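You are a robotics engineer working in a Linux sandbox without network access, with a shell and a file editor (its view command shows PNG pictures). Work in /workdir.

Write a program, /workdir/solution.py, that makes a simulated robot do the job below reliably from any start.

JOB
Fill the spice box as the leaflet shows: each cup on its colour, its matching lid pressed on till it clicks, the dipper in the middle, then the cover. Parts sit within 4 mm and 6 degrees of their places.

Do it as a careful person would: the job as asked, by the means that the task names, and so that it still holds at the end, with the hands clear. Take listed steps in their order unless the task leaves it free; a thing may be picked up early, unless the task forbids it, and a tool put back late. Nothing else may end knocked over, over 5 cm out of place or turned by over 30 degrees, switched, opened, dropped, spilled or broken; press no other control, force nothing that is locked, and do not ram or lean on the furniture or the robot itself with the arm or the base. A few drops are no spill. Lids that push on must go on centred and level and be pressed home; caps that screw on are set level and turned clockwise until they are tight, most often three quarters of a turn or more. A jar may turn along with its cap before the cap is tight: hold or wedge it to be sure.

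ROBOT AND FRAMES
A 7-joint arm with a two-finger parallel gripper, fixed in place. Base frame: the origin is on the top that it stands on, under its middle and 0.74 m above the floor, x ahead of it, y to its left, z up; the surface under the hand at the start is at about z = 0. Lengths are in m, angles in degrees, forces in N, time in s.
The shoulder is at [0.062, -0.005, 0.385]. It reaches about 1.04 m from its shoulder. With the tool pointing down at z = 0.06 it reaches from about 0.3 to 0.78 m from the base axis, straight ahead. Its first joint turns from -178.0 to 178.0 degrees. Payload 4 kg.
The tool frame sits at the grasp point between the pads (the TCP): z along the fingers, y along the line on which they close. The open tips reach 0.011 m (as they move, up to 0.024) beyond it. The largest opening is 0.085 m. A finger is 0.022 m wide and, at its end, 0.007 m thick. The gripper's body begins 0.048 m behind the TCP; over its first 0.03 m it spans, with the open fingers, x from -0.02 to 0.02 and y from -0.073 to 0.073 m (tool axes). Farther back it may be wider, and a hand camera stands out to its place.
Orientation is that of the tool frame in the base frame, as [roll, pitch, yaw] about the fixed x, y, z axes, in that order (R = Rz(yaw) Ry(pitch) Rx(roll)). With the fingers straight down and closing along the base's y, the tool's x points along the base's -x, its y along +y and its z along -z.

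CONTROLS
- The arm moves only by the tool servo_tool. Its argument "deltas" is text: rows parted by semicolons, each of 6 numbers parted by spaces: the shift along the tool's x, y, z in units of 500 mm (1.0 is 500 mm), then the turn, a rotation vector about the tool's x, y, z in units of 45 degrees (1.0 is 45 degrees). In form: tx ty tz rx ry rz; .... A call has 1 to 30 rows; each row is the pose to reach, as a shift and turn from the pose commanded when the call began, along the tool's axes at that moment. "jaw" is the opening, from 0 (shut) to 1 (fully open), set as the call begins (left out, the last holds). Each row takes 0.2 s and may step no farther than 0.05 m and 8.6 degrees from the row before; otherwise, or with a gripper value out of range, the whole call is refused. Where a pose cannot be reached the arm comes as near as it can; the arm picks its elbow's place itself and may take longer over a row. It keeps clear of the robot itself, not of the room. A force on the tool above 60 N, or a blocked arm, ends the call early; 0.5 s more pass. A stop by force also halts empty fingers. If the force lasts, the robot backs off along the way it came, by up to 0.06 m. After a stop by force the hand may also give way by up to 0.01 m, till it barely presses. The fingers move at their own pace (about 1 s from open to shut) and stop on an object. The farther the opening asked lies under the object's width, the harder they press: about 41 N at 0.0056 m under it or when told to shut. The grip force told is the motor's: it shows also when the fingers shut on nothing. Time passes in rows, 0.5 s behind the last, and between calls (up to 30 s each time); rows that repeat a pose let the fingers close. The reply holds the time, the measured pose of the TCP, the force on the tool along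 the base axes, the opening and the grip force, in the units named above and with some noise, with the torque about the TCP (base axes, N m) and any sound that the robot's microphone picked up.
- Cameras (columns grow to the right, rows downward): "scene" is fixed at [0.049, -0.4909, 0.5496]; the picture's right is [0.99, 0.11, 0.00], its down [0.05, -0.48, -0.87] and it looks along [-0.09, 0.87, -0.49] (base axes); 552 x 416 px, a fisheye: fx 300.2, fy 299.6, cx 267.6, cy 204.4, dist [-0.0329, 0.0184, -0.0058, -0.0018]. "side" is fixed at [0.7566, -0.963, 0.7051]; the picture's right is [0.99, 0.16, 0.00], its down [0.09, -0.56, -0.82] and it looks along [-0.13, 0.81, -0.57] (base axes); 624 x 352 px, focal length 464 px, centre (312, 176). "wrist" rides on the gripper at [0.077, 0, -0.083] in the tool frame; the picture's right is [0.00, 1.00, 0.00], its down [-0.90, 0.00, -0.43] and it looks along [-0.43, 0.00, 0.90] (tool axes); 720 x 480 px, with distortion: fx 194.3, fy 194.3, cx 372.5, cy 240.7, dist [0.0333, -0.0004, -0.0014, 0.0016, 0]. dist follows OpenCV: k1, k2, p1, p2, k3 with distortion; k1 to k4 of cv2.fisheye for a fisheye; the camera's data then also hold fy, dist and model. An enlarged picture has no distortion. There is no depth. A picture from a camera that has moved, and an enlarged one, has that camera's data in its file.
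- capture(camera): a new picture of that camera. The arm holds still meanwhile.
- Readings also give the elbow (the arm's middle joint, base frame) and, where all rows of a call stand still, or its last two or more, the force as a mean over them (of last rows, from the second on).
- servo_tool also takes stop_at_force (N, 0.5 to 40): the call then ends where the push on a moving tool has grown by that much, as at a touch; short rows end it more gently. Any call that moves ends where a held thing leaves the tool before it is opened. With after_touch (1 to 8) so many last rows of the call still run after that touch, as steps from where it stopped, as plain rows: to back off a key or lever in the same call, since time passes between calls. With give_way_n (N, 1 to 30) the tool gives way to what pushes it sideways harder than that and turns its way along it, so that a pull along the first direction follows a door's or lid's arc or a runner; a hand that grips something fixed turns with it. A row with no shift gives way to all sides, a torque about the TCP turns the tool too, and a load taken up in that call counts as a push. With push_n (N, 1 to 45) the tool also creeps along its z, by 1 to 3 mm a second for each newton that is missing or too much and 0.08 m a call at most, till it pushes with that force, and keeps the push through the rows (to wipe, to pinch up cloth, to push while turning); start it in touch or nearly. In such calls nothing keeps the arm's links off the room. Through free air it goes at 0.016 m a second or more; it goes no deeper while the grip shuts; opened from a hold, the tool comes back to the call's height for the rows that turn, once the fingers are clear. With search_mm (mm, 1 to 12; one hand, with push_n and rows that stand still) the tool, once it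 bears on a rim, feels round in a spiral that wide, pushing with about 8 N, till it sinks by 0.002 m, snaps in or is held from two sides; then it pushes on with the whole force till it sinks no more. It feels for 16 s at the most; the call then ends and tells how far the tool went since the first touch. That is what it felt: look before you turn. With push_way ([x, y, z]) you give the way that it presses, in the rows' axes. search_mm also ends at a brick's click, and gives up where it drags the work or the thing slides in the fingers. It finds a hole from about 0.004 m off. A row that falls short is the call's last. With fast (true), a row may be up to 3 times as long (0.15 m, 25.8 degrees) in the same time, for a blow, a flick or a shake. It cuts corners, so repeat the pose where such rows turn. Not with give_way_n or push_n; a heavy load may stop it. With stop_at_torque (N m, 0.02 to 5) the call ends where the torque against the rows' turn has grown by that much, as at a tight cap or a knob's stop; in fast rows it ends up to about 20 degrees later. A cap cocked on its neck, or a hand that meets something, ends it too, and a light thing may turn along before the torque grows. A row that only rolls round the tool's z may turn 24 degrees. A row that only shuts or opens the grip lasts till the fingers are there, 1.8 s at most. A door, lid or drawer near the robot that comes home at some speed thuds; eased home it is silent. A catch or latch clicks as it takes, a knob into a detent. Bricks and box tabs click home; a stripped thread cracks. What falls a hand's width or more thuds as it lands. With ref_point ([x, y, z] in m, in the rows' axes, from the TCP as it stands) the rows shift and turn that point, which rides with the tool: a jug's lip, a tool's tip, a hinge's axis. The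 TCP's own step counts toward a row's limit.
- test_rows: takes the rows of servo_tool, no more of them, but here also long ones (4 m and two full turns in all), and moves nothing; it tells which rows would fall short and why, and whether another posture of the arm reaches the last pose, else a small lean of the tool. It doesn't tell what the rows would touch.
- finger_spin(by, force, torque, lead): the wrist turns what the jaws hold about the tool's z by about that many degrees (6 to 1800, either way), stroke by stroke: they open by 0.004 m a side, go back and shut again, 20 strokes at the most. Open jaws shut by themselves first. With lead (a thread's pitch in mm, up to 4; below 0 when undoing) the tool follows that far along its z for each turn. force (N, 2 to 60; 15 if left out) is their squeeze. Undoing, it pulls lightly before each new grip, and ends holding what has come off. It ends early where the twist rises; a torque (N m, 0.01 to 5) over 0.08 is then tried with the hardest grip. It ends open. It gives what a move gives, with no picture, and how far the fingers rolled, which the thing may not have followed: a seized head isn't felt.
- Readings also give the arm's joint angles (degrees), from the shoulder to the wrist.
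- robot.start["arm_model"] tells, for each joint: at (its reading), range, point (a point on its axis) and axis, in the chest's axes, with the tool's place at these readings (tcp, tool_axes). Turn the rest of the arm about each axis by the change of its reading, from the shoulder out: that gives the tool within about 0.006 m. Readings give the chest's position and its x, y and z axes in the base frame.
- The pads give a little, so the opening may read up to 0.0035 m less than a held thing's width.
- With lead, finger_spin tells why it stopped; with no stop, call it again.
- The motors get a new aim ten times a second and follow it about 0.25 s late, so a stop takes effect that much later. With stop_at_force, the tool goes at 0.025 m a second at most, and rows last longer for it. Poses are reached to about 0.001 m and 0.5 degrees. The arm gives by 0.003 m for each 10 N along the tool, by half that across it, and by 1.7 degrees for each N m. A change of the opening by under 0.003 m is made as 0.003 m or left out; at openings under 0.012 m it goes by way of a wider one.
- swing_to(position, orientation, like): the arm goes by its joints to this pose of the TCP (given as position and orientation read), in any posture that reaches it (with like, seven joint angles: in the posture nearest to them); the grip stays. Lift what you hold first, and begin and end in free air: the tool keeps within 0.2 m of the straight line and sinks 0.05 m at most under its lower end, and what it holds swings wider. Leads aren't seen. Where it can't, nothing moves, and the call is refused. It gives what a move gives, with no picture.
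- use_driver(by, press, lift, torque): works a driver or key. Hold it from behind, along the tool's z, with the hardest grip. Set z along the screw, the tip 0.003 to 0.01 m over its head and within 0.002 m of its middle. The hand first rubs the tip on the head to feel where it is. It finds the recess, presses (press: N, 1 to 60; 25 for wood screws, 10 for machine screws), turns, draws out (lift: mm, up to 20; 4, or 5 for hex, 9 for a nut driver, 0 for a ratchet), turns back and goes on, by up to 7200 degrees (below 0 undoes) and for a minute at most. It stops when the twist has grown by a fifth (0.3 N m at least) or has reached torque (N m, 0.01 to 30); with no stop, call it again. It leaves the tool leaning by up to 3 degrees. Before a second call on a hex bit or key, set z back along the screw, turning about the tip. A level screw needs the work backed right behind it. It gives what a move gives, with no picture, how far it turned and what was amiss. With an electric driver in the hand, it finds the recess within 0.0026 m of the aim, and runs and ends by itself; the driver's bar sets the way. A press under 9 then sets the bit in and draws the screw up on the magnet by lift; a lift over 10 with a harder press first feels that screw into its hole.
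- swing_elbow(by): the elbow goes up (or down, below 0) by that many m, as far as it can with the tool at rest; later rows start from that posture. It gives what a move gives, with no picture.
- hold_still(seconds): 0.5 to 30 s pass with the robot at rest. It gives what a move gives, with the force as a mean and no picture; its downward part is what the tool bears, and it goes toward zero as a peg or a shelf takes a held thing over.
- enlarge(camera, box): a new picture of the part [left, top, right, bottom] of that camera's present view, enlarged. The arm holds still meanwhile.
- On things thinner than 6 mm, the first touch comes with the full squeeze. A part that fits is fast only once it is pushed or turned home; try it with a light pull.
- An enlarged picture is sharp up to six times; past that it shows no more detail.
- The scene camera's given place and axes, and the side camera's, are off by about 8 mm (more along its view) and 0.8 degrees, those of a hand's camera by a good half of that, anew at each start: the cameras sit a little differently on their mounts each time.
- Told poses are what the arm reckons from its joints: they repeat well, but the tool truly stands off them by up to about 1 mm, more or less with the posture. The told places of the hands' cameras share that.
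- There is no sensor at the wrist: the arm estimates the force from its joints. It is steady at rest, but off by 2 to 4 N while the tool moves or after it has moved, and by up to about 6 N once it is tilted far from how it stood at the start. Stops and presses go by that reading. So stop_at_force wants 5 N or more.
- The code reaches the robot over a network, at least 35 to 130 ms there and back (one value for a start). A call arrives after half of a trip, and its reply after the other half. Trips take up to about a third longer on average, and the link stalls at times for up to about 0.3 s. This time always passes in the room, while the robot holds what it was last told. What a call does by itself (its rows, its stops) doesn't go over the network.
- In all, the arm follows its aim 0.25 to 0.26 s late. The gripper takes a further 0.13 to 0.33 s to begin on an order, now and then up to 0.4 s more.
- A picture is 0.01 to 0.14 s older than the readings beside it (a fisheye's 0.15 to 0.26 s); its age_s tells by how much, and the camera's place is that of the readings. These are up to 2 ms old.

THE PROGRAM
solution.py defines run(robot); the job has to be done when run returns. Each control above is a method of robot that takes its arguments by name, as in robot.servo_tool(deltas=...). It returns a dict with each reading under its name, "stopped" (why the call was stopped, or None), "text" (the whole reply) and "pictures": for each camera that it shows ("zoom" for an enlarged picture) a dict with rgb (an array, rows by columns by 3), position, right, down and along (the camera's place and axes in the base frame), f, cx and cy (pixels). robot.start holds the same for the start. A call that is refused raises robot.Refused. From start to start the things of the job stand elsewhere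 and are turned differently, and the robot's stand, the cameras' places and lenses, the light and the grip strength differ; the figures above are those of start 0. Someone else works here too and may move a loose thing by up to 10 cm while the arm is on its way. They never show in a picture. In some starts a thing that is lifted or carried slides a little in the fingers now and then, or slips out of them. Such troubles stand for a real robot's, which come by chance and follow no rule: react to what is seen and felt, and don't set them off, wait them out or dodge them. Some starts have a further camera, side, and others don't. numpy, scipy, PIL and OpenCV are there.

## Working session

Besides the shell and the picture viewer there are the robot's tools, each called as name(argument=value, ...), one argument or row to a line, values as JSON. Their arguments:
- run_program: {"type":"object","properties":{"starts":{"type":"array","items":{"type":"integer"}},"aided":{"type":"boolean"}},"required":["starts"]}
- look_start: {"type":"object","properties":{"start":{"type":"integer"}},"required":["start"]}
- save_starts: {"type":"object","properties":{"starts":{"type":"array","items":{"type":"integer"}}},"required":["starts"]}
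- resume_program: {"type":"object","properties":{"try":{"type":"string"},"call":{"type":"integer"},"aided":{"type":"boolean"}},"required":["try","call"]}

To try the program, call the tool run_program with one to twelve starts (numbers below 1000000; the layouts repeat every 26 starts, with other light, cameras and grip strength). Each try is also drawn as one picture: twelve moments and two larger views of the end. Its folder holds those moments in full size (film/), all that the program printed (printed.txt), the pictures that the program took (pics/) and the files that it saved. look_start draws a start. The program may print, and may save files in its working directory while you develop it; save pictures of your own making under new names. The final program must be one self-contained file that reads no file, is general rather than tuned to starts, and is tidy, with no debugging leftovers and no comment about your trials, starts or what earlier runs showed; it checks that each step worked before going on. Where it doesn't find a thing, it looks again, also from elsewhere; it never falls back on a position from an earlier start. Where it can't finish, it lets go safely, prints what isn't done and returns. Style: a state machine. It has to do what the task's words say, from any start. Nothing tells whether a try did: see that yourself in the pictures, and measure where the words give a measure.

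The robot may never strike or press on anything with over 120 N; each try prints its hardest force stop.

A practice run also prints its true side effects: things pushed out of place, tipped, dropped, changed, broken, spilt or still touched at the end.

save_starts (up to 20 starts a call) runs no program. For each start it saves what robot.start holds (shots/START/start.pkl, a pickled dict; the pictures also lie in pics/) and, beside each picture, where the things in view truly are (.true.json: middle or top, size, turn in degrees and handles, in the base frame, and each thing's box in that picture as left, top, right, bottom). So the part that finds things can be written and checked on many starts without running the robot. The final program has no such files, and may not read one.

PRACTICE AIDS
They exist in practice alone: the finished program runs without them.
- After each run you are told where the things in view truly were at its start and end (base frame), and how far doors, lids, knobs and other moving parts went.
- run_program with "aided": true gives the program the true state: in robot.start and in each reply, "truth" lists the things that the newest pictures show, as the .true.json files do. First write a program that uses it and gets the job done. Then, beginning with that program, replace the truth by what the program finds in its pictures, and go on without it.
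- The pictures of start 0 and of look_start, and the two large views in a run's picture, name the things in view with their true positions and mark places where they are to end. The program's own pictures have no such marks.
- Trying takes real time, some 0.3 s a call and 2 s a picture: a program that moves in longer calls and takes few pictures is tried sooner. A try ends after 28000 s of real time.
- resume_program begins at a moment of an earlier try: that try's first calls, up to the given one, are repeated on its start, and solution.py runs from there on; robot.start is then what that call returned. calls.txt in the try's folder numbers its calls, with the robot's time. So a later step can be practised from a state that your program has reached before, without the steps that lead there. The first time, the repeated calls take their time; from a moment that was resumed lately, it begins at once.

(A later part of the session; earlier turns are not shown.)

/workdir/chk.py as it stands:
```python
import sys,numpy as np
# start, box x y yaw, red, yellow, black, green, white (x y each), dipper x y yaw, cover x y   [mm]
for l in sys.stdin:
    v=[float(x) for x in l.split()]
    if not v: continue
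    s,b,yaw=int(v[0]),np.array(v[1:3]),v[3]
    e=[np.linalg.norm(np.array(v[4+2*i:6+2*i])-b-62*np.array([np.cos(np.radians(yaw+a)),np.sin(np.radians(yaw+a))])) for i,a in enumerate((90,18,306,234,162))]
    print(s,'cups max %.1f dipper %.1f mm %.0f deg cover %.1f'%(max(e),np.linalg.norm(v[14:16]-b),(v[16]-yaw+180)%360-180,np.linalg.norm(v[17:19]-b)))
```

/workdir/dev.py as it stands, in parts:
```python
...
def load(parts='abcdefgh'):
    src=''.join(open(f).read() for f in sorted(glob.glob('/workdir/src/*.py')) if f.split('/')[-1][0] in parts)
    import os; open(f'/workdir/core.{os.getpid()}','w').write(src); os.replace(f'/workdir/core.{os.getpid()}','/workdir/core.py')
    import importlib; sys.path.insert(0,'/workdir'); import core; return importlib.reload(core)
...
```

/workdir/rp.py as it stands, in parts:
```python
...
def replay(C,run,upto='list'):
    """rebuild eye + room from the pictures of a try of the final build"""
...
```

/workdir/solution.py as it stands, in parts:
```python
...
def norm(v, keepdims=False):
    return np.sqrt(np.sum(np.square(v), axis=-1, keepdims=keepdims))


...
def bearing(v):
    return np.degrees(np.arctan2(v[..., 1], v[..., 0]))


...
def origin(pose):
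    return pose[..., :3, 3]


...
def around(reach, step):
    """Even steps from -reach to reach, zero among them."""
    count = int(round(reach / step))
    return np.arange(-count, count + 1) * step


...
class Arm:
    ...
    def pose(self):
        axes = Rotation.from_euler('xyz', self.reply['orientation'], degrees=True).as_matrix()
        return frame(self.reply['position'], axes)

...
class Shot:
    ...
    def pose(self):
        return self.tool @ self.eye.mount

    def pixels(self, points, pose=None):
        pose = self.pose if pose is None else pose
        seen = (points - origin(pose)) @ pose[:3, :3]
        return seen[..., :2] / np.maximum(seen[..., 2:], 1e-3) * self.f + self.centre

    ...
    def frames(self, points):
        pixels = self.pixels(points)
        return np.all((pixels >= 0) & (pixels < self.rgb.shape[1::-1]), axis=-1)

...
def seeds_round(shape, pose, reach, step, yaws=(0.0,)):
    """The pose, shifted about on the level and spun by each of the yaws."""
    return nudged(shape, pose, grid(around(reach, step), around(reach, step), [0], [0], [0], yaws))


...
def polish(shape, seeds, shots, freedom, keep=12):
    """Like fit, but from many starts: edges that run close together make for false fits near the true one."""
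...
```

run_program(
  starts=[1026,1030,1037,1038,1039,1040,1041,1042,1043,1044,1045,1046],
  aided=false,
)

```text
start 1026: the program ran to its end; ended at 640 s after 270 calls; force stops 0; side effects: none; picture: runs/038_start1026/film.png
truly, at the start (base frame, m): spice box middle [0.404, -0.023, 0.024], turned -135.0 degrees; chilli cup middle [0.854, 0.158, 0.021], turned -160.0 degrees; turmeric cup middle [0.525, 0.097, 0.033], turned 45.0 degrees; pepper cup middle [0.615, 0.067, 0.033], turned 176.0 degrees; cardamom cup middle [0.797, 0.239, 0.033], turned -10.0 degrees; salt cup middle [0.681, 0.119, 0.033], turned 73.0 degrees; brass dipper middle [0.712, 0.313, 0.042], turned 59.0 degrees; spice box cover middle [0.224, -0.203, 0.062], turned 45.0 degrees; red knobbed lid middle [0.523, 0.263, 0.025], turned 38.0 degrees; yellow knobbed lid middle [0.637, 0.235, 0.025], turned 111.0 degrees; black knobbed lid middle [0.598, 0.341, 0.025], turned -36.0 degrees; green knobbed lid middle [0.586, 0.159, 0.025], turned 45.0 degrees; white knobbed lid middle [0.46, 0.162, 0.025], turned 45.0 degrees; pale work board middle [0.436, 0.009, 0.006], turned -135.0 degrees; spice box leaflet middle [0.681, -0.116, 0.133], turned -136.0 degrees
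truly, at the end (base frame, m): spice box middle [0.404, -0.023, 0.024], turned -135.0 degrees; chilli cup middle [0.448, -0.066, 0.045], turned -177.0 degrees; turmeric cup middle [0.377, -0.077, 0.045], turned 25.0 degrees; pepper cup middle [0.343, -0.013, 0.045], turned 148.0 degrees; cardamom cup middle [0.394, 0.038, 0.045], turned -49.0 degrees; salt cup middle [0.459, 0.005, 0.045], turned 72.0 degrees; brass dipper middle [0.405, -0.023, 0.054], turned -138.0 degrees; spice box cover middle [0.405, -0.022, 0.074], turned 92.0 degrees; red knobbed lid middle [0.448, -0.066, 0.072], turned -6.0 degrees; yellow knobbed lid middle [0.377, -0.077, 0.072], turned 82.0 degrees; black knobbed lid middle [0.343, -0.013, 0.072], turned -66.0 degrees; green knobbed lid middle [0.394, 0.038, 0.072], turned 30.0 degrees; white knobbed lid middle [0.459, 0.005, 0.072], turned 30.0 degrees; pale work board middle [0.436, 0.009, 0.006], turned -135.0 degrees; spice box leaflet middle [0.681, -0.116, 0.133], turned -136.0 degrees
truly, parts that move: light switch rocker turns from -7 (shut) to 7 (open) degrees: 7 at the start, 7 to 7 on the way, 7 at the end; door lever turns from 0 (shut) to 40 (open) degrees: -0 at the start, -0 to -0 on the way, -0 at the end
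green cup: the arm was stopped on its way (stopped in row 5: the held thing left the tool; the commanded pose is now the measured one)
The spice box is filled and covered.

start 1030: the program ran to its end; ended at 534 s after 228 calls; force stops 0; side effects: none; picture: runs/038_start1030/film.png
truly, at the start (base frame, m): spice box middle [0.349, -0.067, 0.024], turned 57.0 degrees; chilli cup middle [0.826, 0.148, 0.021], turned 102.0 degrees; turmeric cup middle [0.527, 0.068, 0.033], turned -51.0 degrees; pepper cup middle [0.564, 0.006, 0.033], turned 45.0 degrees; cardamom cup middle [0.802, 0.243, 0.021], turned 112.0 degrees; salt cup middle [0.625, 0.068, 0.033], turned 45.0 degrees; brass dipper middle [0.711, 0.329, 0.03], turned -11.0 degrees; spice box cover middle [0.175, -0.293, 0.062], turned 128.0 degrees; red knobbed lid middle [0.495, 0.198, 0.025], turned 45.0 degrees; yellow knobbed lid middle [0.622, 0.194, 0.025], turned 45.0 degrees; black knobbed lid middle [0.638, 0.3, 0.025], turned -141.0 degrees; green knobbed lid middle [0.56, 0.133, 0.025], turned 45.0 degrees; white knobbed lid middle [0.433, 0.136, 0.025], turned 45.0 degrees; pale work board middle [0.41, -0.017, 0.006], turned -135.0 degrees; spice box leaflet middle [0.643, -0.17, 0.133], turned -135.0 degrees
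truly, at the end (base frame, m): spice box middle [0.35, -0.067, 0.024], turned 57.0 degrees; chilli cup middle [0.298, -0.033, 0.045], turned -21.0 degrees; turmeric cup middle [0.366, -0.008, 0.045], turned -36.0 degrees; pepper cup middle [0.413, -0.064, 0.045], turned 30.0 degrees; cardamom cup middle [0.373, -0.124, 0.045], turned 106.0 degrees; salt cup middle [0.3, -0.106, 0.045], turned -18.0 degrees; brass dipper middle [0.35, -0.067, 0.054], turned 58.0 degrees; spice box cover middle [0.351, -0.066, 0.074], turned -177.0 degrees; red knobbed lid middle [0.298, -0.033, 0.072], turned 11.0 degrees; yellow knobbed lid middle [0.366, -0.008, 0.072], turned 26.0 degrees; black knobbed lid middle [0.413, -0.064, 0.072], turned -175.0 degrees; green knobbed lid middle [0.373, -0.124, 0.072], turned 9.0 degrees; white knobbed lid middle [0.3, -0.106, 0.072], turned -5.0 degrees; pale work board middle [0.41, -0.017, 0.006], turned -135.0 degrees; spice box leaflet middle [0.643, -0.17, 0.133], turned -135.0 degrees
truly, parts that move: door lever turns from 0 (shut) to 40 (open) degrees: -0 at the start, -0 to -0 on the way, -0 at the end
The spice box is filled and covered.

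start 1037: the program ran to its end; ended at 604 s after 257 calls; force stops 0; side effects: none; picture: runs/038_start1037/film.png
truly, at the start (base frame, m): spice box middle [0.285, 0.263, 0.024], turned -90.0 degrees; chilli cup middle [0.415, 0.611, 0.033], turned -155.0 degrees; turmeric cup middle [0.286, 0.433, 0.033], turned 90.0 degrees; pepper cup middle [0.361, 0.426, 0.033], turned 2.0 degrees; cardamom cup middle [0.39, 0.722, 0.033], turned -27.0 degrees; salt cup middle [0.387, 0.528, 0.033], turned 97.0 degrees; brass dipper middle [0.291, 0.807, 0.03], turned -140.0 degrees; spice box cover middle [0.291, -0.078, 0.062], turned 136.0 degrees; red knobbed lid middle [0.194, 0.52, 0.025], turned 90.0 degrees; yellow knobbed lid middle [0.324, 0.628, 0.025], turned -117.0 degrees; black knobbed lid middle [0.138, 0.695, 0.022], turned 8.0 degrees; green knobbed lid middle [0.286, 0.52, 0.025], turned 90.0 degrees; white knobbed lid middle [0.194, 0.433, 0.025], turned 90.0 degrees; pale work board middle [0.285, 0.308, 0.006], turned -90.0 degrees; spice box leaflet middle [0.575, 0.359, 0.133], turned -90.0 degrees
truly, at the end (base frame, m): spice box middle [0.285, 0.263, 0.024], turned -90.0 degrees; chilli cup middle [0.348, 0.263, 0.045], turned -162.0 degrees; turmeric cup middle [0.305, 0.204, 0.045], turned 72.0 degrees; pepper cup middle [0.235, 0.227, 0.045], turned -2.0 degrees; cardamom cup middle [0.236, 0.299, 0.045], turned -72.0 degrees; salt cup middle [0.305, 0.323, 0.045], turned 112.0 degrees; brass dipper middle [0.286, 0.263, 0.054], turned -92.0 degrees; spice box cover middle [0.286, 0.263, 0.074], turned -150.0 degrees; red knobbed lid middle [0.348, 0.263, 0.072], turned 59.0 degrees; yellow knobbed lid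 middle [0.305, 0.204, 0.072], turned -146.0 degrees; black knobbed lid middle [0.235, 0.227, 0.072], turned -34.0 degrees; green knobbed lid middle [0.236, 0.299, 0.072], turned 83.0 degrees; white knobbed lid middle [0.305, 0.323, 0.072], turned 74.0 degrees; pale work board middle [0.285, 0.308, 0.006], turned -90.0 degrees; spice box leaflet middle [0.575, 0.359, 0.133], turned -90.0 degrees
black lid: the arm was stopped on its way (stopped in row 11: the held thing left the tool; the commanded pose is now the measured one)
The spice box is filled and covered.

start 1038: the program ran to its end; ended at 514 s after 226 calls; force stops 0; side effects: none; picture: runs/038_start1038/film.png
truly, at the start (base frame, m): spice box middle [0.319, -0.067, 0.024], turned 149.0 degrees; chilli cup middle [0.736, 0.083, 0.028], turned 134.0 degrees; turmeric cup middle [0.463, 0.036, 0.033], turned 45.0 degrees; pepper cup middle [0.528, -0.029, 0.033], turned 45.0 degrees; cardamom cup middle [0.767, 0.196, 0.027], turned 52.0 degrees; salt cup middle [0.605, 0.027, 0.033], turned -40.0 degrees; brass dipper middle [0.709, 0.27, 0.03], turned -95.0 degrees; spice box cover middle [0.163, -0.264, 0.062], turned 45.0 degrees; red knobbed lid middle [0.448, 0.161, 0.025], turned -30.0 degrees; yellow knobbed lid middle [0.581, 0.323, 0.025], turned -71.0 degrees; black knobbed lid middle [0.462, 0.283, 0.013], turned -40.0 degrees; green knobbed lid middle [0.537, 0.108, 0.025], turned 103.0 degrees; white knobbed lid middle [0.398, 0.101, 0.025], turned 45.0 degrees; spice box leaflet middle [0.575, -0.229, 0.133], turned -136.0 degrees; pale work board middle [0.375, -0.052, 0.006], turned -135.0 degrees; orange t-shirt middle [0.268, -0.553, 0.036], its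 own corners (two of the hem, then the upper outer ends) [[0.327, -0.605, 0.005], [0.27, -0.56, 0.005], [0.302, -0.448, 0.005], [0.252, -0.646, 0.005]], the middle of its top edge [0.224, -0.477, 0.009], 20% lying open
truly, at the end (base frame, m): spice box middle [0.319, -0.067, 0.024], turned 149.0 degrees; chilli cup middle [0.286, -0.119, 0.045], turned -35.0 degrees; turmeric cup middle [0.258, -0.053, 0.045], turned 29.0 degrees; pepper cup middle [0.313, -0.006, 0.045], turned 47.0 degrees; cardamom cup middle [0.377, -0.044, 0.045], turned 85.0 degrees; salt cup middle [0.36, -0.114, 0.045], turned -57.0 degrees; brass dipper middle [0.319, -0.067, 0.054], turned 150.0 degrees; spice box cover middle [0.319, -0.067, 0.074], turned 104.0 degrees; red knobbed lid middle [0.286, -0.119, 0.072], turned -76.0 degrees; yellow knobbed lid middle [0.258, -0.053, 0.072], turned -131.0 degrees; black knobbed lid middle [0.313, -0.006, 0.072], turned -85.0 degrees; green knobbed lid middle [0.377, -0.044, 0.072], turned 80.0 degrees; white knobbed lid middle [0.36, -0.114, 0.072], turned 14.0 degrees; pale work board middle [0.375, -0.052, 0.006], turned -135.0 degrees; spice box leaflet middle [0.575, -0.229, 0.133], turned -136.0 degrees
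truly, parts that move: light switch rocker turns from -7 (shut) to 7 (open) degrees: 7 at the start, 7 to 7 on the way, 7 at the end
The spice box is filled and covered.

start 1039: the program ran to its end; ended at 603 s after 262 calls; force stops 0; side effects: none; picture: runs/038_start1039/film.png
truly, at the start (base frame, m): spice box middle [0.33, -0.055, 0.024], turned -40.0 degrees; chilli cup middle [0.737, 0.24, 0.021], turned -38.0 degrees; turmeric cup middle [0.471, 0.046, 0.033], turned 43.0 degrees; pepper cup middle [0.525, -0.02, 0.033], turned 43.0 degrees; cardamom cup middle [0.782, 0.11, 0.021], turned 171.0 degrees; salt cup middle [0.588, 0.04, 0.033], turned 43.0 degrees; brass dipper middle [0.685, 0.324, 0.015], turned 53.0 degrees; spice box cover middle [0.152, -0.245, 0.062], turned 43.0 degrees; red knobbed lid middle [0.45, 0.201, 0.025], turned -92.0 degrees; yellow knobbed lid middle [0.612, 0.149, 0.025], turned 83.0 degrees; black knobbed lid middle [0.557, 0.283, 0.025], turned 141.0 degrees; green knobbed lid middle [0.525, 0.107, 0.025], turned 43.0 degrees; white knobbed lid middle [0.398, 0.114, 0.025], turned 43.0 degrees; pale work board middle [0.371, -0.039, 0.006], turned -137.0 degrees
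truly, at the end (base frame, m): spice box middle [0.33, -0.055, 0.024], turned -40.0 degrees; chilli cup middle [0.371, -0.008, 0.045], turned -113.0 degrees; turmeric cup middle [0.389, -0.079, 0.045], turned 18.0 degrees; pepper cup middle [0.326, -0.118, 0.045], turned 28.0 degrees; cardamom cup middle [0.269, -0.07, 0.045], turned 65.0 degrees; salt cup middle [0.298, -0.002, 0.045], turned 32.0 degrees; brass dipper middle [0.331, -0.055, 0.054], turned -40.0 degrees; spice box cover middle [0.33, -0.055, 0.074], turned 92.0 degrees; red knobbed lid middle [0.371, -0.008, 0.072], turned -133.0 degrees; yellow knobbed lid middle [0.389, -0.079, 0.072], turned 58.0 degrees; black knobbed lid middle [0.326, -0.118, 0.072], turned 86.0 degrees; green knobbed lid middle [0.269, -0.07, 0.072], turned 18.0 degrees; white knobbed lid middle [0.298, -0.002, 0.072], turned 17.0 degrees; pale work board middle [0.371, -0.039, 0.006], turned -137.0 degrees; spice box leaflet middle [0.597, -0.207, 0.133], turned -134.0 degrees
truly, parts that move: door lever turns from 0 (shut) to 40 (open) degrees: -0 at the start, -0 to -0 on the way, -0 at the end
The spice box is filled and covered.

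start 1040: the program ran to its end; ended at 578 s after 249 calls; force stops 0; side effects: none; picture: runs/038_start1040/film.png
truly, at the start (base frame, m): spice box middle [0.532, -0.201, 0.024], turned -132.0 degrees; chilli cup middle [0.293, 0.233, 0.033], turned -61.0 degrees; turmeric cup middle [0.459, -0.032, 0.033], turned 135.0 degrees; pepper cup middle [0.533, 0.014, 0.033], turned -135.0 degrees; cardamom cup middle [0.425, 0.25, 0.021], turned -37.0 degrees; salt cup middle [0.462, 0.095, 0.033], turned 135.0 degrees; brass dipper middle [0.219, 0.209, 0.03], turned -31.0 degrees; spice box cover middle [0.844, -0.371, 0.062], turned 133.0 degrees; red knobbed lid middle [0.332, -0.035, 0.025], turned 135.0 degrees; yellow knobbed lid middle [0.33, 0.114, 0.025], turned -127.0 degrees; black knobbed lid middle [0.215, 0.03, 0.025], turned -71.0 degrees; green knobbed lid middle [0.373, 0.055, 0.025], turned -135.0 degrees; white knobbed lid middle [0.37, -0.107, 0.025], turned -151.0 degrees; spice box leaflet middle [0.692, 0.112, 0.133], turned -48.0 degrees; pale work board middle [0.547, -0.12, 0.006], turned -45.0 degrees; light switch rocker middle [0.611, 0.357, 0.553], turned to 7.0 degrees (shut -7.0, open 7.0)
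truly, at the end (base frame, m): spice box middle [0.54, -0.203, 0.024], turned -135.0 degrees; chilli cup middle [0.583, -0.246, 0.045], turned -122.0 degrees; turmeric cup middle [0.512, -0.258, 0.045], turned 105.0 degrees; pepper cup middle [0.479, -0.194, 0.045], turned -160.0 degrees; cardamom cup middle [0.531, -0.141, 0.045], turned -87.0 degrees; salt cup middle [0.596, -0.173, 0.045], turned 89.0 degrees; brass dipper middle [0.539, -0.203, 0.054], turned -137.0 degrees; spice box cover middle [0.541, -0.204, 0.074], turned 132.0 degrees; red knobbed lid middle [0.583, -0.246, 0.072], turned 120.0 degrees; yellow knobbed lid middle [0.512, -0.258, 0.072], turned 176.0 degrees; black knobbed lid middle [0.479, -0.194, 0.072], turned -101.0 degrees; green knobbed lid middle [0.531, -0.141, 0.072], turned -166.0 degrees; white knobbed lid middle [0.596, -0.173, 0.072], turned -152.0 degrees; pale work board middle [0.547, -0.12, 0.006], turned -45.0 degrees; spice box leaflet middle [0.692, 0.112, 0.133], turned -48.0 degrees
truly, parts that move: light switch rocker turns from -7 (shut) to 7 (open) degrees: 7 at the start, 7 to 7 on the way, 7 at the end; door lever turns from 0 (shut) to 40 (open) degrees: -0 at the start, -0 to -0 on the way, -0 at the end
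The spice box is filled and covered.

start 1041: the program ran to its end; ended at 544 s after 235 calls; force stops 0; side effects: none; picture: runs/038_start1041/film.png
truly, at the start (base frame, m): spice box middle [0.296, -0.054, 0.024], turned -46.0 degrees; chilli cup middle [0.803, 0.187, 0.021], turned 43.0 degrees; turmeric cup middle [0.463, 0.036, 0.033], turned 45.0 degrees; pepper cup middle [0.53, -0.052, 0.033], turned 125.0 degrees; cardamom cup middle [0.753, 0.129, 0.033], turned -163.0 degrees; salt cup middle [0.59, 0.033, 0.033], turned 45.0 degrees; brass dipper middle [0.637, 0.317, 0.03], turned 57.0 degrees; spice box cover middle [0.163, -0.264, 0.062], turned 45.0 degrees; red knobbed lid middle [0.432, 0.187, 0.025], turned -138.0 degrees; yellow knobbed lid middle [0.614, 0.131, 0.025], turned -46.0 degrees; black knobbed lid middle [0.51, 0.276, 0.025], turned 31.0 degrees; green knobbed lid middle [0.498, 0.124, 0.025], turned 74.0 degrees; white knobbed lid middle [0.384, 0.086, 0.025], turned 149.0 degrees; pale work board middle [0.375, -0.052, 0.006], turned -135.0 degrees; spice box leaflet middle [0.588, -0.221, 0.133], turned -138.0 degrees
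truly, at the end (base frame, m): spice box middle [0.296, -0.054, 0.024], turned -46.0 degrees; chilli cup middle [0.342, -0.012, 0.045], turned 88.0 degrees; turmeric cup middle [0.35, -0.084, 0.045], turned 23.0 degrees; pepper cup middle [0.284, -0.116, 0.045], turned 86.0 degrees; cardamom cup middle [0.234, -0.062, 0.045], turned 91.0 degrees; salt cup middle [0.269, 0.001, 0.045], turned 44.0 degrees; brass dipper middle [0.296, -0.055, 0.054], turned -49.0 degrees; spice box cover middle [0.296, -0.055, 0.074], turned 103.0 degrees; red knobbed lid middle [0.342, -0.012, 0.072], turned -159.0 degrees; yellow knobbed lid middle [0.35, -0.084, 0.072], turned -71.0 degrees; black knobbed lid middle [0.284, -0.116, 0.072], turned -27.0 degrees; green knobbed lid middle [0.234, -0.062, 0.072], turned 43.0 degrees; white knobbed lid middle [0.269, 0.001, 0.072], turned 133.0 degrees; pale work board middle [0.375, -0.052, 0.006], turned -135.0 degrees; spice box leaflet middle [0.588, -0.221, 0.133], turned -138.0 degrees
truly, parts that move: light switch rocker turns from -7 (shut) to 7 (open) degrees: 7 at the start, 7 to 7 on the way, 7 at the end; door lever turns from 0 (shut) to 40 (open) degrees: -0 at the start, -0 to -0 on the way, -0 at the end
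The spice box is filled and covered.

start 1042: the program ran to its end; ended at 506 s after 222 calls; force stops 0; side effects: none; picture: runs/038_start1042/film.png
truly, at the start (base frame, m): spice box middle [0.414, -0.013, 0.024], turned -135.0 degrees; chilli cup middle [0.767, 0.091, 0.021], turned -98.0 degrees; turmeric cup middle [0.381, 0.181, 0.027], turned -112.0 degrees; pepper cup middle [0.603, 0.071, 0.033], turned -136.0 degrees; cardamom cup middle [0.825, 0.234, 0.033], turned -8.0 degrees; salt cup middle [0.66, 0.103, 0.033], turned 45.0 degrees; brass dipper middle [0.809, 0.334, 0.03], turned -84.0 degrees; spice box cover middle [0.233, -0.194, 0.062], turned 45.0 degrees; red knobbed lid middle [0.535, 0.211, 0.025], turned -38.0 degrees; yellow knobbed lid middle [0.694, 0.241, 0.025], turned -38.0 degrees; black knobbed lid middle [0.604, 0.392, 0.021], turned -141.0 degrees; green knobbed lid middle [0.595, 0.168, 0.025], turned 45.0 degrees; white knobbed lid middle [0.479, 0.15, 0.025], turned 136.0 degrees; pale work board middle [0.445, 0.018, 0.006], turned -135.0 degrees; spice box leaflet middle [0.641, -0.177, 0.133], turned -133.0 degrees
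truly, at the end (base frame, m): spice box middle [0.414, -0.013, 0.024], turned -135.0 degrees; chilli cup middle [0.459, -0.057, 0.045], turned -120.0 degrees; turmeric cup middle [0.385, -0.068, 0.045], turned -137.0 degrees; pepper cup middle [0.352, -0.003, 0.045], turned -147.0 degrees; cardamom cup middle [0.405, 0.047, 0.045], turned -76.0 degrees; salt cup middle [0.47, 0.015, 0.045], turned 45.0 degrees; brass dipper middle [0.414, -0.013, 0.054], turned -133.0 degrees; spice box cover middle [0.414, -0.014, 0.074], turned 90.0 degrees; red knobbed lid middle [0.459, -0.057, 0.072], turned -67.0 degrees; yellow knobbed lid middle [0.385, -0.068, 0.072], turned -68.0 degrees; black knobbed lid middle [0.352, -0.003, 0.072], turned 180.0 degrees; green knobbed lid middle [0.405, 0.047, 0.072], turned 30.0 degrees; white knobbed lid middle [0.47, 0.015, 0.072], turned 120.0 degrees; pale work board middle [0.446, 0.018, 0.006], turned -135.0 degrees; spice box leaflet middle [0.641, -0.177, 0.133], turned -133.0 degrees
truly, parts that move: light switch rocker turns from -7 (shut) to 7 (open) degrees: 7 at the start, 7 to 7 on the way, 7 at the end
The spice box is filled and covered.

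start 1043: the program ran to its end; ended at 518 s after 221 calls; force stops 0; side effects: none; picture: runs/038_start1043/film.png
truly, at the start (base frame, m): spice box middle [0.367, -0.047, 0.024], turned -141.0 degrees; chilli cup middle [0.71, 0.225, 0.033], turned 107.0 degrees; turmeric cup middle [0.503, 0.088, 0.033], turned 144.0 degrees; pepper cup middle [0.576, 0.013, 0.033], turned 135.0 degrees; cardamom cup middle [0.766, 0.075, 0.021], turned 118.0 degrees; salt cup middle [0.616, 0.118, 0.033], turned -114.0 degrees; brass dipper middle [0.675, 0.304, 0.042], turned -105.0 degrees; spice box cover middle [0.186, -0.255, 0.062], turned -59.0 degrees; red knobbed lid middle [0.504, 0.242, 0.025], turned 46.0 degrees; yellow knobbed lid middle [0.784, 0.35, 0.013], turned -36.0 degrees; black knobbed lid middle [0.599, 0.274, 0.025], turned -121.0 degrees; green knobbed lid middle [0.571, 0.178, 0.025], turned 46.0 degrees; white knobbed lid middle [0.444, 0.179, 0.025], turned 46.0 degrees; spice box leaflet middle [0.651, -0.174, 0.133], turned -135.0 degrees; pale work board middle [0.424, 0.025, 0.006], turned -134.0 degrees
truly, at the end (base frame, m): spice box middle [0.368, -0.047, 0.024], turned -141.0 degrees; chilli cup middle [0.407, -0.096, 0.045], turned 71.0 degrees; turmeric cup middle [0.335, -0.097, 0.045], turned 107.0 degrees; pepper cup middle [0.308, -0.03, 0.045], turned 106.0 degrees; cardamom cup middle [0.365, 0.015, 0.045], turned 52.0 degrees; salt cup middle [0.425, -0.025, 0.045], turned -91.0 degrees; brass dipper middle [0.368, -0.047, 0.054], turned -143.0 degrees; spice box cover middle [0.367, -0.047, 0.074], turned -5.0 degrees; red knobbed lid middle [0.407, -0.096, 0.072], turned 10.0 degrees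; yellow knobbed lid middle [0.335, -0.097, 0.072], turned -147.0 degrees; black knobbed lid middle [0.308, -0.03, 0.072], turned -157.0 degrees; green knobbed lid middle [0.365, 0.015, 0.072], turned 25.0 degrees; white knobbed lid middle [0.425, -0.025, 0.072], turned 25.0 degrees; pale work board middle [0.425, 0.025, 0.006], turned -134.0 degrees; spice box leaflet middle [0.651, -0.174, 0.133], turned -135.0 degrees
truly, parts that move: light switch rocker turns from -7 (shut) to 7 (open) degrees: 7 at the start, 7 to 7 on the way, 7 at the end
The spice box is filled and covered.

start 1044: the program ran to its end; ended at 562 s after 242 calls; force stops 0; side effects: none; picture: runs/038_start1044/film.png
truly, at the start (base frame, m): spice box middle [0.406, -0.022, 0.024], turned -135.0 degrees; chilli cup middle [0.804, 0.216, 0.033], turned -63.0 degrees; turmeric cup middle [0.304, 0.107, 0.027], turned -129.0 degrees; pepper cup middle [0.612, 0.033, 0.033], turned -177.0 degrees; cardamom cup middle [0.813, 0.332, 0.021], turned 171.0 degrees; salt cup middle [0.648, 0.115, 0.033], turned 41.0 degrees; brass dipper middle [0.714, 0.333, 0.042], turned 99.0 degrees; spice box cover middle [0.227, -0.204, 0.062], turned 45.0 degrees; red knobbed lid middle [0.52, 0.226, 0.025], turned 45.0 degrees; yellow knobbed lid middle [0.647, 0.223, 0.025], turned 45.0 degrees; black knobbed lid middle [0.615, 0.377, 0.025], turned -23.0 degrees; green knobbed lid middle [0.586, 0.161, 0.025], turned 45.0 degrees; white knobbed lid middle [0.48, 0.142, 0.025], turned -100.0 degrees; spice box leaflet middle [0.633, -0.175, 0.133], turned -135.0 degrees; pale work board middle [0.437, 0.01, 0.006], turned -135.0 degrees
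truly, at the end (base frame, m): spice box middle [0.406, -0.022, 0.024], turned -135.0 degrees; chilli cup middle [0.451, -0.066, 0.045], turned -93.0 degrees; turmeric cup middle [0.379, -0.078, 0.045], turned -176.0 degrees; pepper cup middle [0.346, -0.013, 0.045], turned 156.0 degrees; cardamom cup middle [0.396, 0.038, 0.045], turned 81.0 degrees; salt cup middle [0.461, 0.006, 0.045], turned 56.0 degrees; brass dipper middle [0.406, -0.022, 0.054], turned -137.0 degrees; spice box cover middle [0.406, -0.022, 0.074], turned 91.0 degrees; red knobbed lid middle [0.451, -0.066, 0.072], turned 15.0 degrees; yellow knobbed lid middle [0.379, -0.078, 0.072], turned 15.0 degrees; black knobbed lid middle [0.346, -0.013, 0.072], turned -31.0 degrees; green knobbed lid middle [0.396, 0.038, 0.072], turned 30.0 degrees; white knobbed lid middle [0.461, 0.006, 0.072], turned -115.0 degrees; pale work board middle [0.437, 0.01, 0.006], turned -135.0 degrees; spice box leaflet middle [0.633, -0.175, 0.133], turned -135.0 degrees
truly, parts that move: light switch rocker turns from -7 (shut) to 7 (open) degrees: 7 at the start, 7 to 7 on the way, 7 at the end
black lid: the jaws did not shut on it as they should
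black lid: it is not where it was
The spice box is filled and covered.

start 1045: the program ran to its end; ended at 565 s after 246 calls; force stops 0; side effects: none; picture: runs/038_start1045/film.png
truly, at the start (base frame, m): spice box middle [0.414, -0.014, 0.024], turned -135.0 degrees; chilli cup middle [0.733, 0.215, 0.033], turned 100.0 degrees; turmeric cup middle [0.367, 0.169, 0.027], turned -45.0 degrees; pepper cup middle [0.599, 0.042, 0.033], turned 45.0 degrees; cardamom cup middle [0.82, 0.152, 0.021], turned -138.0 degrees; salt cup middle [0.66, 0.103, 0.033], turned 45.0 degrees; brass dipper middle [0.684, 0.286, 0.042], turned 28.0 degrees; spice box cover middle [0.171, -0.272, 0.062], turned 56.0 degrees; red knobbed lid middle [0.53, 0.233, 0.025], turned 45.0 degrees; yellow knobbed lid middle [0.7, 0.393, 0.021], turned 126.0 degrees; black knobbed lid middle [0.627, 0.334, 0.025], turned -78.0 degrees; green knobbed lid middle [0.613, 0.194, 0.025], turned -99.0 degrees; white knobbed lid middle [0.469, 0.172, 0.025], turned 45.0 degrees; spice box leaflet middle [0.62, -0.176, 0.133], turned -137.0 degrees; pale work board middle [0.445, 0.018, 0.006], turned -135.0 degrees
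truly, at the end (base frame, m): spice box middle [0.414, -0.014, 0.024], turned -135.0 degrees; chilli cup middle [0.458, -0.057, 0.045], turned 68.0 degrees; turmeric cup middle [0.385, -0.068, 0.045], turned -70.0 degrees; pepper cup middle [0.354, -0.005, 0.045], turned 17.0 degrees; cardamom cup middle [0.405, 0.047, 0.045], turned -154.0 degrees; salt cup middle [0.469, 0.015, 0.045], turned 60.0 degrees; brass dipper middle [0.414, -0.014, 0.054], turned -132.0 degrees; spice box cover middle [0.413, -0.014, 0.074], turned 131.0 degrees; red knobbed lid middle [0.458, -0.057, 0.072], turned 14.0 degrees; yellow knobbed lid middle [0.385, -0.068, 0.072], turned 17.0 degrees; black knobbed lid middle [0.354, -0.005, 0.072], turned -108.0 degrees; green knobbed lid middle [0.405, 0.047, 0.072], turned -114.0 degrees; white knobbed lid middle [0.469, 0.015, 0.072], turned 29.0 degrees; pale work board middle [0.446, 0.018, 0.006], turned -135.0 degrees; spice box leaflet middle [0.62, -0.176, 0.133], turned -137.0 degrees
truly, parts that move: light switch rocker turns from -7 (shut) to 7 (open) degrees: 7 at the start, 7 to 7 on the way, 7 at the end
dipper: it does not sit as it should
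The spice box is filled and covered.

start 1046: the program ran to its end; ended at 697 s after 300 calls; force stops 0; side effects: none; picture: runs/038_start1046/film.png
truly, at the start (base frame, m): spice box middle [0.389, 0.0, 0.024], turned -44.0 degrees; chilli cup middle [0.741, 0.164, 0.033], turned 167.0 degrees; turmeric cup middle [0.535, 0.108, 0.033], turned 45.0 degrees; pepper cup middle [0.569, 0.047, 0.033], turned -148.0 degrees; cardamom cup middle [0.853, 0.267, 0.021], turned -22.0 degrees; salt cup middle [0.67, 0.099, 0.033], turned 60.0 degrees; brass dipper middle [0.8, 0.333, 0.014], turned 131.0 degrees; spice box cover middle [0.234, -0.193, 0.062], turned 45.0 degrees; red knobbed lid middle [0.531, 0.234, 0.025], turned 45.0 degrees; yellow knobbed lid middle [0.682, 0.243, 0.025], turned -18.0 degrees; black knobbed lid middle [0.593, 0.382, 0.021], turned 126.0 degrees; green knobbed lid middle [0.596, 0.169, 0.025], turned 45.0 degrees; white knobbed lid middle [0.432, 0.22, 0.021], turned 32.0 degrees; pale work board middle [0.446, 0.019, 0.006], turned -135.0 degrees; spice box leaflet middle [0.627, -0.189, 0.133], turned -134.0 degrees
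truly, at the end (base frame, m): spice box middle [0.389, 0.0, 0.024], turned -44.0 degrees; chilli cup middle [0.434, 0.044, 0.045], turned 153.0 degrees; turmeric cup middle [0.444, -0.028, 0.045], turned 46.0 degrees; pepper cup middle [0.379, -0.061, 0.045], turned -162.0 degrees; cardamom cup middle [0.328, -0.01, 0.045], turned -127.0 degrees; salt cup middle [0.361, 0.055, 0.045], turned 61.0 degrees; brass dipper middle [0.389, -0.001, 0.054], turned -47.0 degrees; spice box cover middle [0.39, 0.0, 0.074], turned 91.0 degrees; red knobbed lid middle [0.434, 0.044, 0.072], turned 28.0 degrees; yellow knobbed lid middle [0.444, -0.028, 0.072], turned -45.0 degrees; black knobbed lid middle [0.379, -0.061, 0.072], turned 95.0 degrees; green knobbed lid middle [0.328, -0.01, 0.072], turned 30.0 degrees; white knobbed lid middle [0.361, 0.055, 0.072], turned 5.0 degrees; pale work board middle [0.446, 0.019, 0.006], turned -135.0 degrees; spice box leaflet middle [0.627, -0.189, 0.133], turned -134.0 degrees
truly, parts that move: light switch rocker turns from -7 (shut) to 7 (open) degrees: 7 at the start, 7 to 7 on the way, 7 at the end; door lever turns from 0 (shut) to 40 (open) degrees: -0 at the start, -0 to -0 on the way, -0 at the end
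green cup: the arm was stopped on its way (stopped in row 5: the held thing left the tool; the commanded pose is now the measured one)
cover: the arm was stopped on its way (stopped in row 5: the held thing left the tool; the commanded pose is now the measured one)
The spice box is filled and covered.
```

```bash
cd /workdir; cmp solution.py runs/038_start1046/solution.py && cp solution.py solution_038.py; python3 chk.py <<'E'
1026 404 -23 -135 448 -66 377 -77 343 -13 394 38 459 5 405 -23 -138 405 -22
1030 350 -67 57 298 -33 366 -8 413 -64 373 -124 300 -106 350 -67 58 351 -66
1037 285 263 -90 348 263 305 204 235 227 236 299 305 323 286 263 -92 286 263
1038 319 -67 149 286 -119 258 -53 313 -6 377 -44 360 -114 319 -67 150 319 -67
1039 330 -55 -40 371 -8 389 -79 326 -118 269 -70 298 -2 331 -55 -40 330 -55
1040 540 -203 -135 583 -246 512 -258 479 -194 531 -141 596 -173 539 -203 -137 541 -204
1041 296 -54 -46 342 -12 350 -84 284 -116 234 -62 269 1 296 -55 -49 296 -55
1042 414 -13 -135 459 -57 385 -68 352 -3 405 47 470 15 414 -13 -133 414 -14
1043 368 -47 -141 407 -96 335 -97 308 -30 365 15 425 -25 368 -47 -143 367 -47
1044 406 -22 -135 451 -66 379 -78 346 -13 396 38 461 6 406 -22 -137 406 -22
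1045 414 -14 -135 458 -57 385 -68 354 -5 405 47 469 15 414 -14 -132 413 -14
1046 389 0 -44 434 44 444 -28 379 -61 328 -10 361 55 389 -1 -47 390 0
E
cat > t81.py <<'E'
from rp import *
C=load(); np.set_printoptions(precision=1,suppress=True,linewidth=220)
eye,room,S,n=replay(C,'038_start1040'); print(C.origin(room.box.pose)*1000,C.bearing(room.box.pose[:3,0]))
b0=room.box.pose; ims=[]
for x in S:
    if x.frames(room.box.middle) and C.norm(x.pixels(room.box.middle)-np.array(x.rgb.shape[1::-1])/2)<0.3*x.rgb.shape[0] and x.f<700:
        p,sh=C.polish(C.BOX,C.seeds_round(C.BOX,b0,0.01,0.002,C.around(4,2)),[x],C.SLIDES_AND_SPINS,4)
        print(x.name,C.origin(p)[:2]*1000,'%.1f %.2f'%(C.bearing(p[:3,0]),sh))
E
OMP_NUM_THREADS=1 timeout 500 python3 t81.py
```

```text
1026 cups max 1.7 dipper 1.0 mm -3 deg cover 1.4
1030 cups max 1.8 dipper 0.0 mm 1 deg cover 1.4
1037 cups max 1.3 dipper 1.0 mm -2 deg cover 1.0
1038 cups max 1.6 dipper 0.0 mm 1 deg cover 0.0
1039 cups max 1.7 dipper 1.0 mm 0 deg cover 0.0
1040 cups max 2.0 dipper 1.0 mm -2 deg cover 1.4
1041 cups max 1.8 dipper 1.0 mm -3 deg cover 1.0
1042 cups max 1.4 dipper 0.0 mm 2 deg cover 1.0
1043 cups max 2.1 dipper 0.0 mm -2 deg cover 1.0
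1044 cups max 1.4 dipper 0.0 mm -2 deg cover 0.0
1045 cups max 1.5 dipper 0.0 mm 3 deg cover 1.0
1046 cups max 2.0 dipper 1.0 mm -3 deg cover 1.0
[ 531.2 -200.4   12. ] -131.5443657681835
059 [ 531.1 -199.2] -130.2 0.44
073 [ 537.9 -202.5] -134.5 0.70
085 [ 538.8 -202. ] -134.5 0.32
086 [ 538.7 -201.9] -134.4 0.29
102 [ 538.7 -202. ] -134.6 0.41
119 [ 539.2 -201.1] -134.5 0.48
135 [ 538.9 -201.2] -134.6 0.50
239 [ 539.3 -202.3] -135.3 0.35
249 [ 538.9 -202. ] -134.7 0.39
267 [ 539.2 -201.8] -134.4 0.41
277 [ 531.  -194.7] -135.6 0.13
284 [ 538.9 -190. ] -127.4 0.10
```

```bash
cd /workdir && cmp solution.py solution_038.py && echo same && wc solution.py && ls runs | tail -15 && ls runs/038_start1040/pics | sed -n 1,200p | grep png | sed -n 50,85p
```

```text
same
  1993  12229 102597 solution.py
036_start1035
036_start1036
037_start1030
038_start1026
038_start1030
038_start1037
038_start1038
038_start1039
038_start1040
038_start1041
038_start1042
038_start1043
038_start1044
038_start1045
038_start1046
168_zoom.png
175_zoom.png
177_zoom.png
184_zoom.png
185_zoom.png
192_zoom.png
195_zoom.png
201_zoom.png
202_zoom.png
210_zoom.png
212_zoom.png
219_zoom.png
220_zoom.png
226_zoom.png
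229_zoom.png
232_zoom.png
239_zoom.png
240_zoom.png
247_zoom.png
249_zoom.png
252_zoom.png
254_zoom.png
257_zoom.png
259_zoom.png
261_zoom.png
263_zoom.png
265_zoom.png
267_zoom.png
270_zoom.png
277_zoom.png
284_zoom.png
```

```bash
cd /workdir && cat runs/038_start1040/printed.txt | head -60; sed -n 1,140p runs/038_start1040/calls.txt | cut -c1-220
```

```text
The spice box is filled and covered.
1 3.0 s servo_tool
2 5.7 s servo_tool
3 5.8 s enlarge
4 9.2 s servo_tool
5 9.2 s enlarge
6 12.8 s servo_tool
7 12.9 s enlarge
8 16.3 s servo_tool
9 16.3 s enlarge
10 23.7 s servo_tool
11 23.8 s enlarge
12 27.8 s servo_tool
13 27.8 s enlarge
14 31.6 s servo_tool
15 35.4 s servo_tool
16 35.5 s enlarge
17 45.0 s servo_tool
18 45.1 s enlarge
19 48.2 s servo_tool
20 48.2 s enlarge
21 51.2 s servo_tool
22 51.3 s enlarge
23 54.2 s servo_tool
24 54.3 s enlarge
25 64.0 s servo_tool
26 67.1 s servo_tool
27 67.2 s enlarge
28 69.8 s servo_tool
29 69.9 s enlarge
30 73.3 s servo_tool
31 73.4 s enlarge
32 87.7 s servo_tool
33 87.8 s enlarge
34 90.3 s servo_tool
35 90.3 s enlarge
36 93.3 s servo_tool
37 93.4 s enlarge
38 95.4 s servo_tool
39 95.5 s enlarge
40 119.4 s servo_tool
41 119.4 s enlarge
42 123.5 s servo_tool
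43 126.0 s servo_tool
44 127.9 s servo_tool
45 129.4 s servo_tool
46 132.2 s servo_tool
47 132.3 s enlarge
48 132.7 s enlarge
49 135.5 s servo_tool
50 137.4 s servo_tool
51 137.5 s enlarge
52 155.8 s servo_tool
53 157.4 s servo_tool
54 158.9 s servo_tool
55 159.9 s servo_tool
56 159.9 s enlarge
57 165.1 s servo_tool
58 165.2 s enlarge
59 171.7 s servo_tool
60 174.8 s servo_tool
61 174.9 s enlarge
62 179.2 s servo_tool
63 181.8 s servo_tool
64 183.8 s servo_tool
65 185.4 s servo_tool
66 188.4 s servo_tool
67 192.1 s servo_tool
68 192.1 s enlarge
69 192.5 s enlarge
70 195.7 s servo_tool
71 198.7 s servo_tool
72 199.8 s servo_tool
73 201.4 s servo_tool
74 201.4 s enlarge
75 208.7 s servo_tool
76 208.8 s enlarge
77 212.8 s servo_tool
78 215.3 s servo_tool
79 217.4 s servo_tool
80 218.9 s servo_tool
81 222.1 s servo_tool
82 222.1 s enlarge
83 222.6 s enlarge
84 225.5 s servo_tool
85 228.2 s servo_tool
86 229.4 s servo_tool
87 231.0 s servo_tool
88 231.0 s enlarge
89 236.8 s servo_tool
90 240.2 s servo_tool
91 240.3 s enlarge
92 243.8 s servo_tool
93 246.4 s servo_tool
94 248.4 s servo_tool
95 250.2 s servo_tool
96 254.3 s servo_tool
97 254.4 s enlarge
98 254.8 s enlarge
99 257.5 s servo_tool
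100 260.4 s servo_tool
101 261.6 s servo_tool
102 263.1 s servo_tool
103 263.1 s enlarge
104 268.6 s servo_tool
105 268.7 s enlarge
106 273.8 s servo_tool
107 276.3 s servo_tool
108 278.2 s servo_tool
109 279.8 s servo_tool
110 282.8 s servo_tool
111 282.8 s enlarge
112 283.2 s enlarge
113 286.0 s servo_tool
114 288.8 s servo_tool
115 290.0 s servo_tool
116 291.5 s servo_tool
117 291.6 s enlarge
118 297.7 s servo_tool
119 297.8 s enlarge
120 301.6 s servo_tool
121 304.2 s servo_tool
122 306.0 s servo_tool
123 307.6 s servo_tool
124 311.6 s servo_tool
125 311.6 s enlarge
126 311.9 s enlarge
127 314.6 s servo_tool
128 317.2 s servo_tool
129 320.7 s servo_tool
130 322.1 s servo_tool
131 323.6 s servo_tool
132 323.7 s enlarge
133 329.6 s servo_tool
134 329.7 s enlarge
135 333.4 s servo_tool
136 335.9 s servo_tool
137 337.3 s servo_tool
138 339.0 s servo_tool
139 342.4 s servo_tool
140 342.5 s enlarge
```

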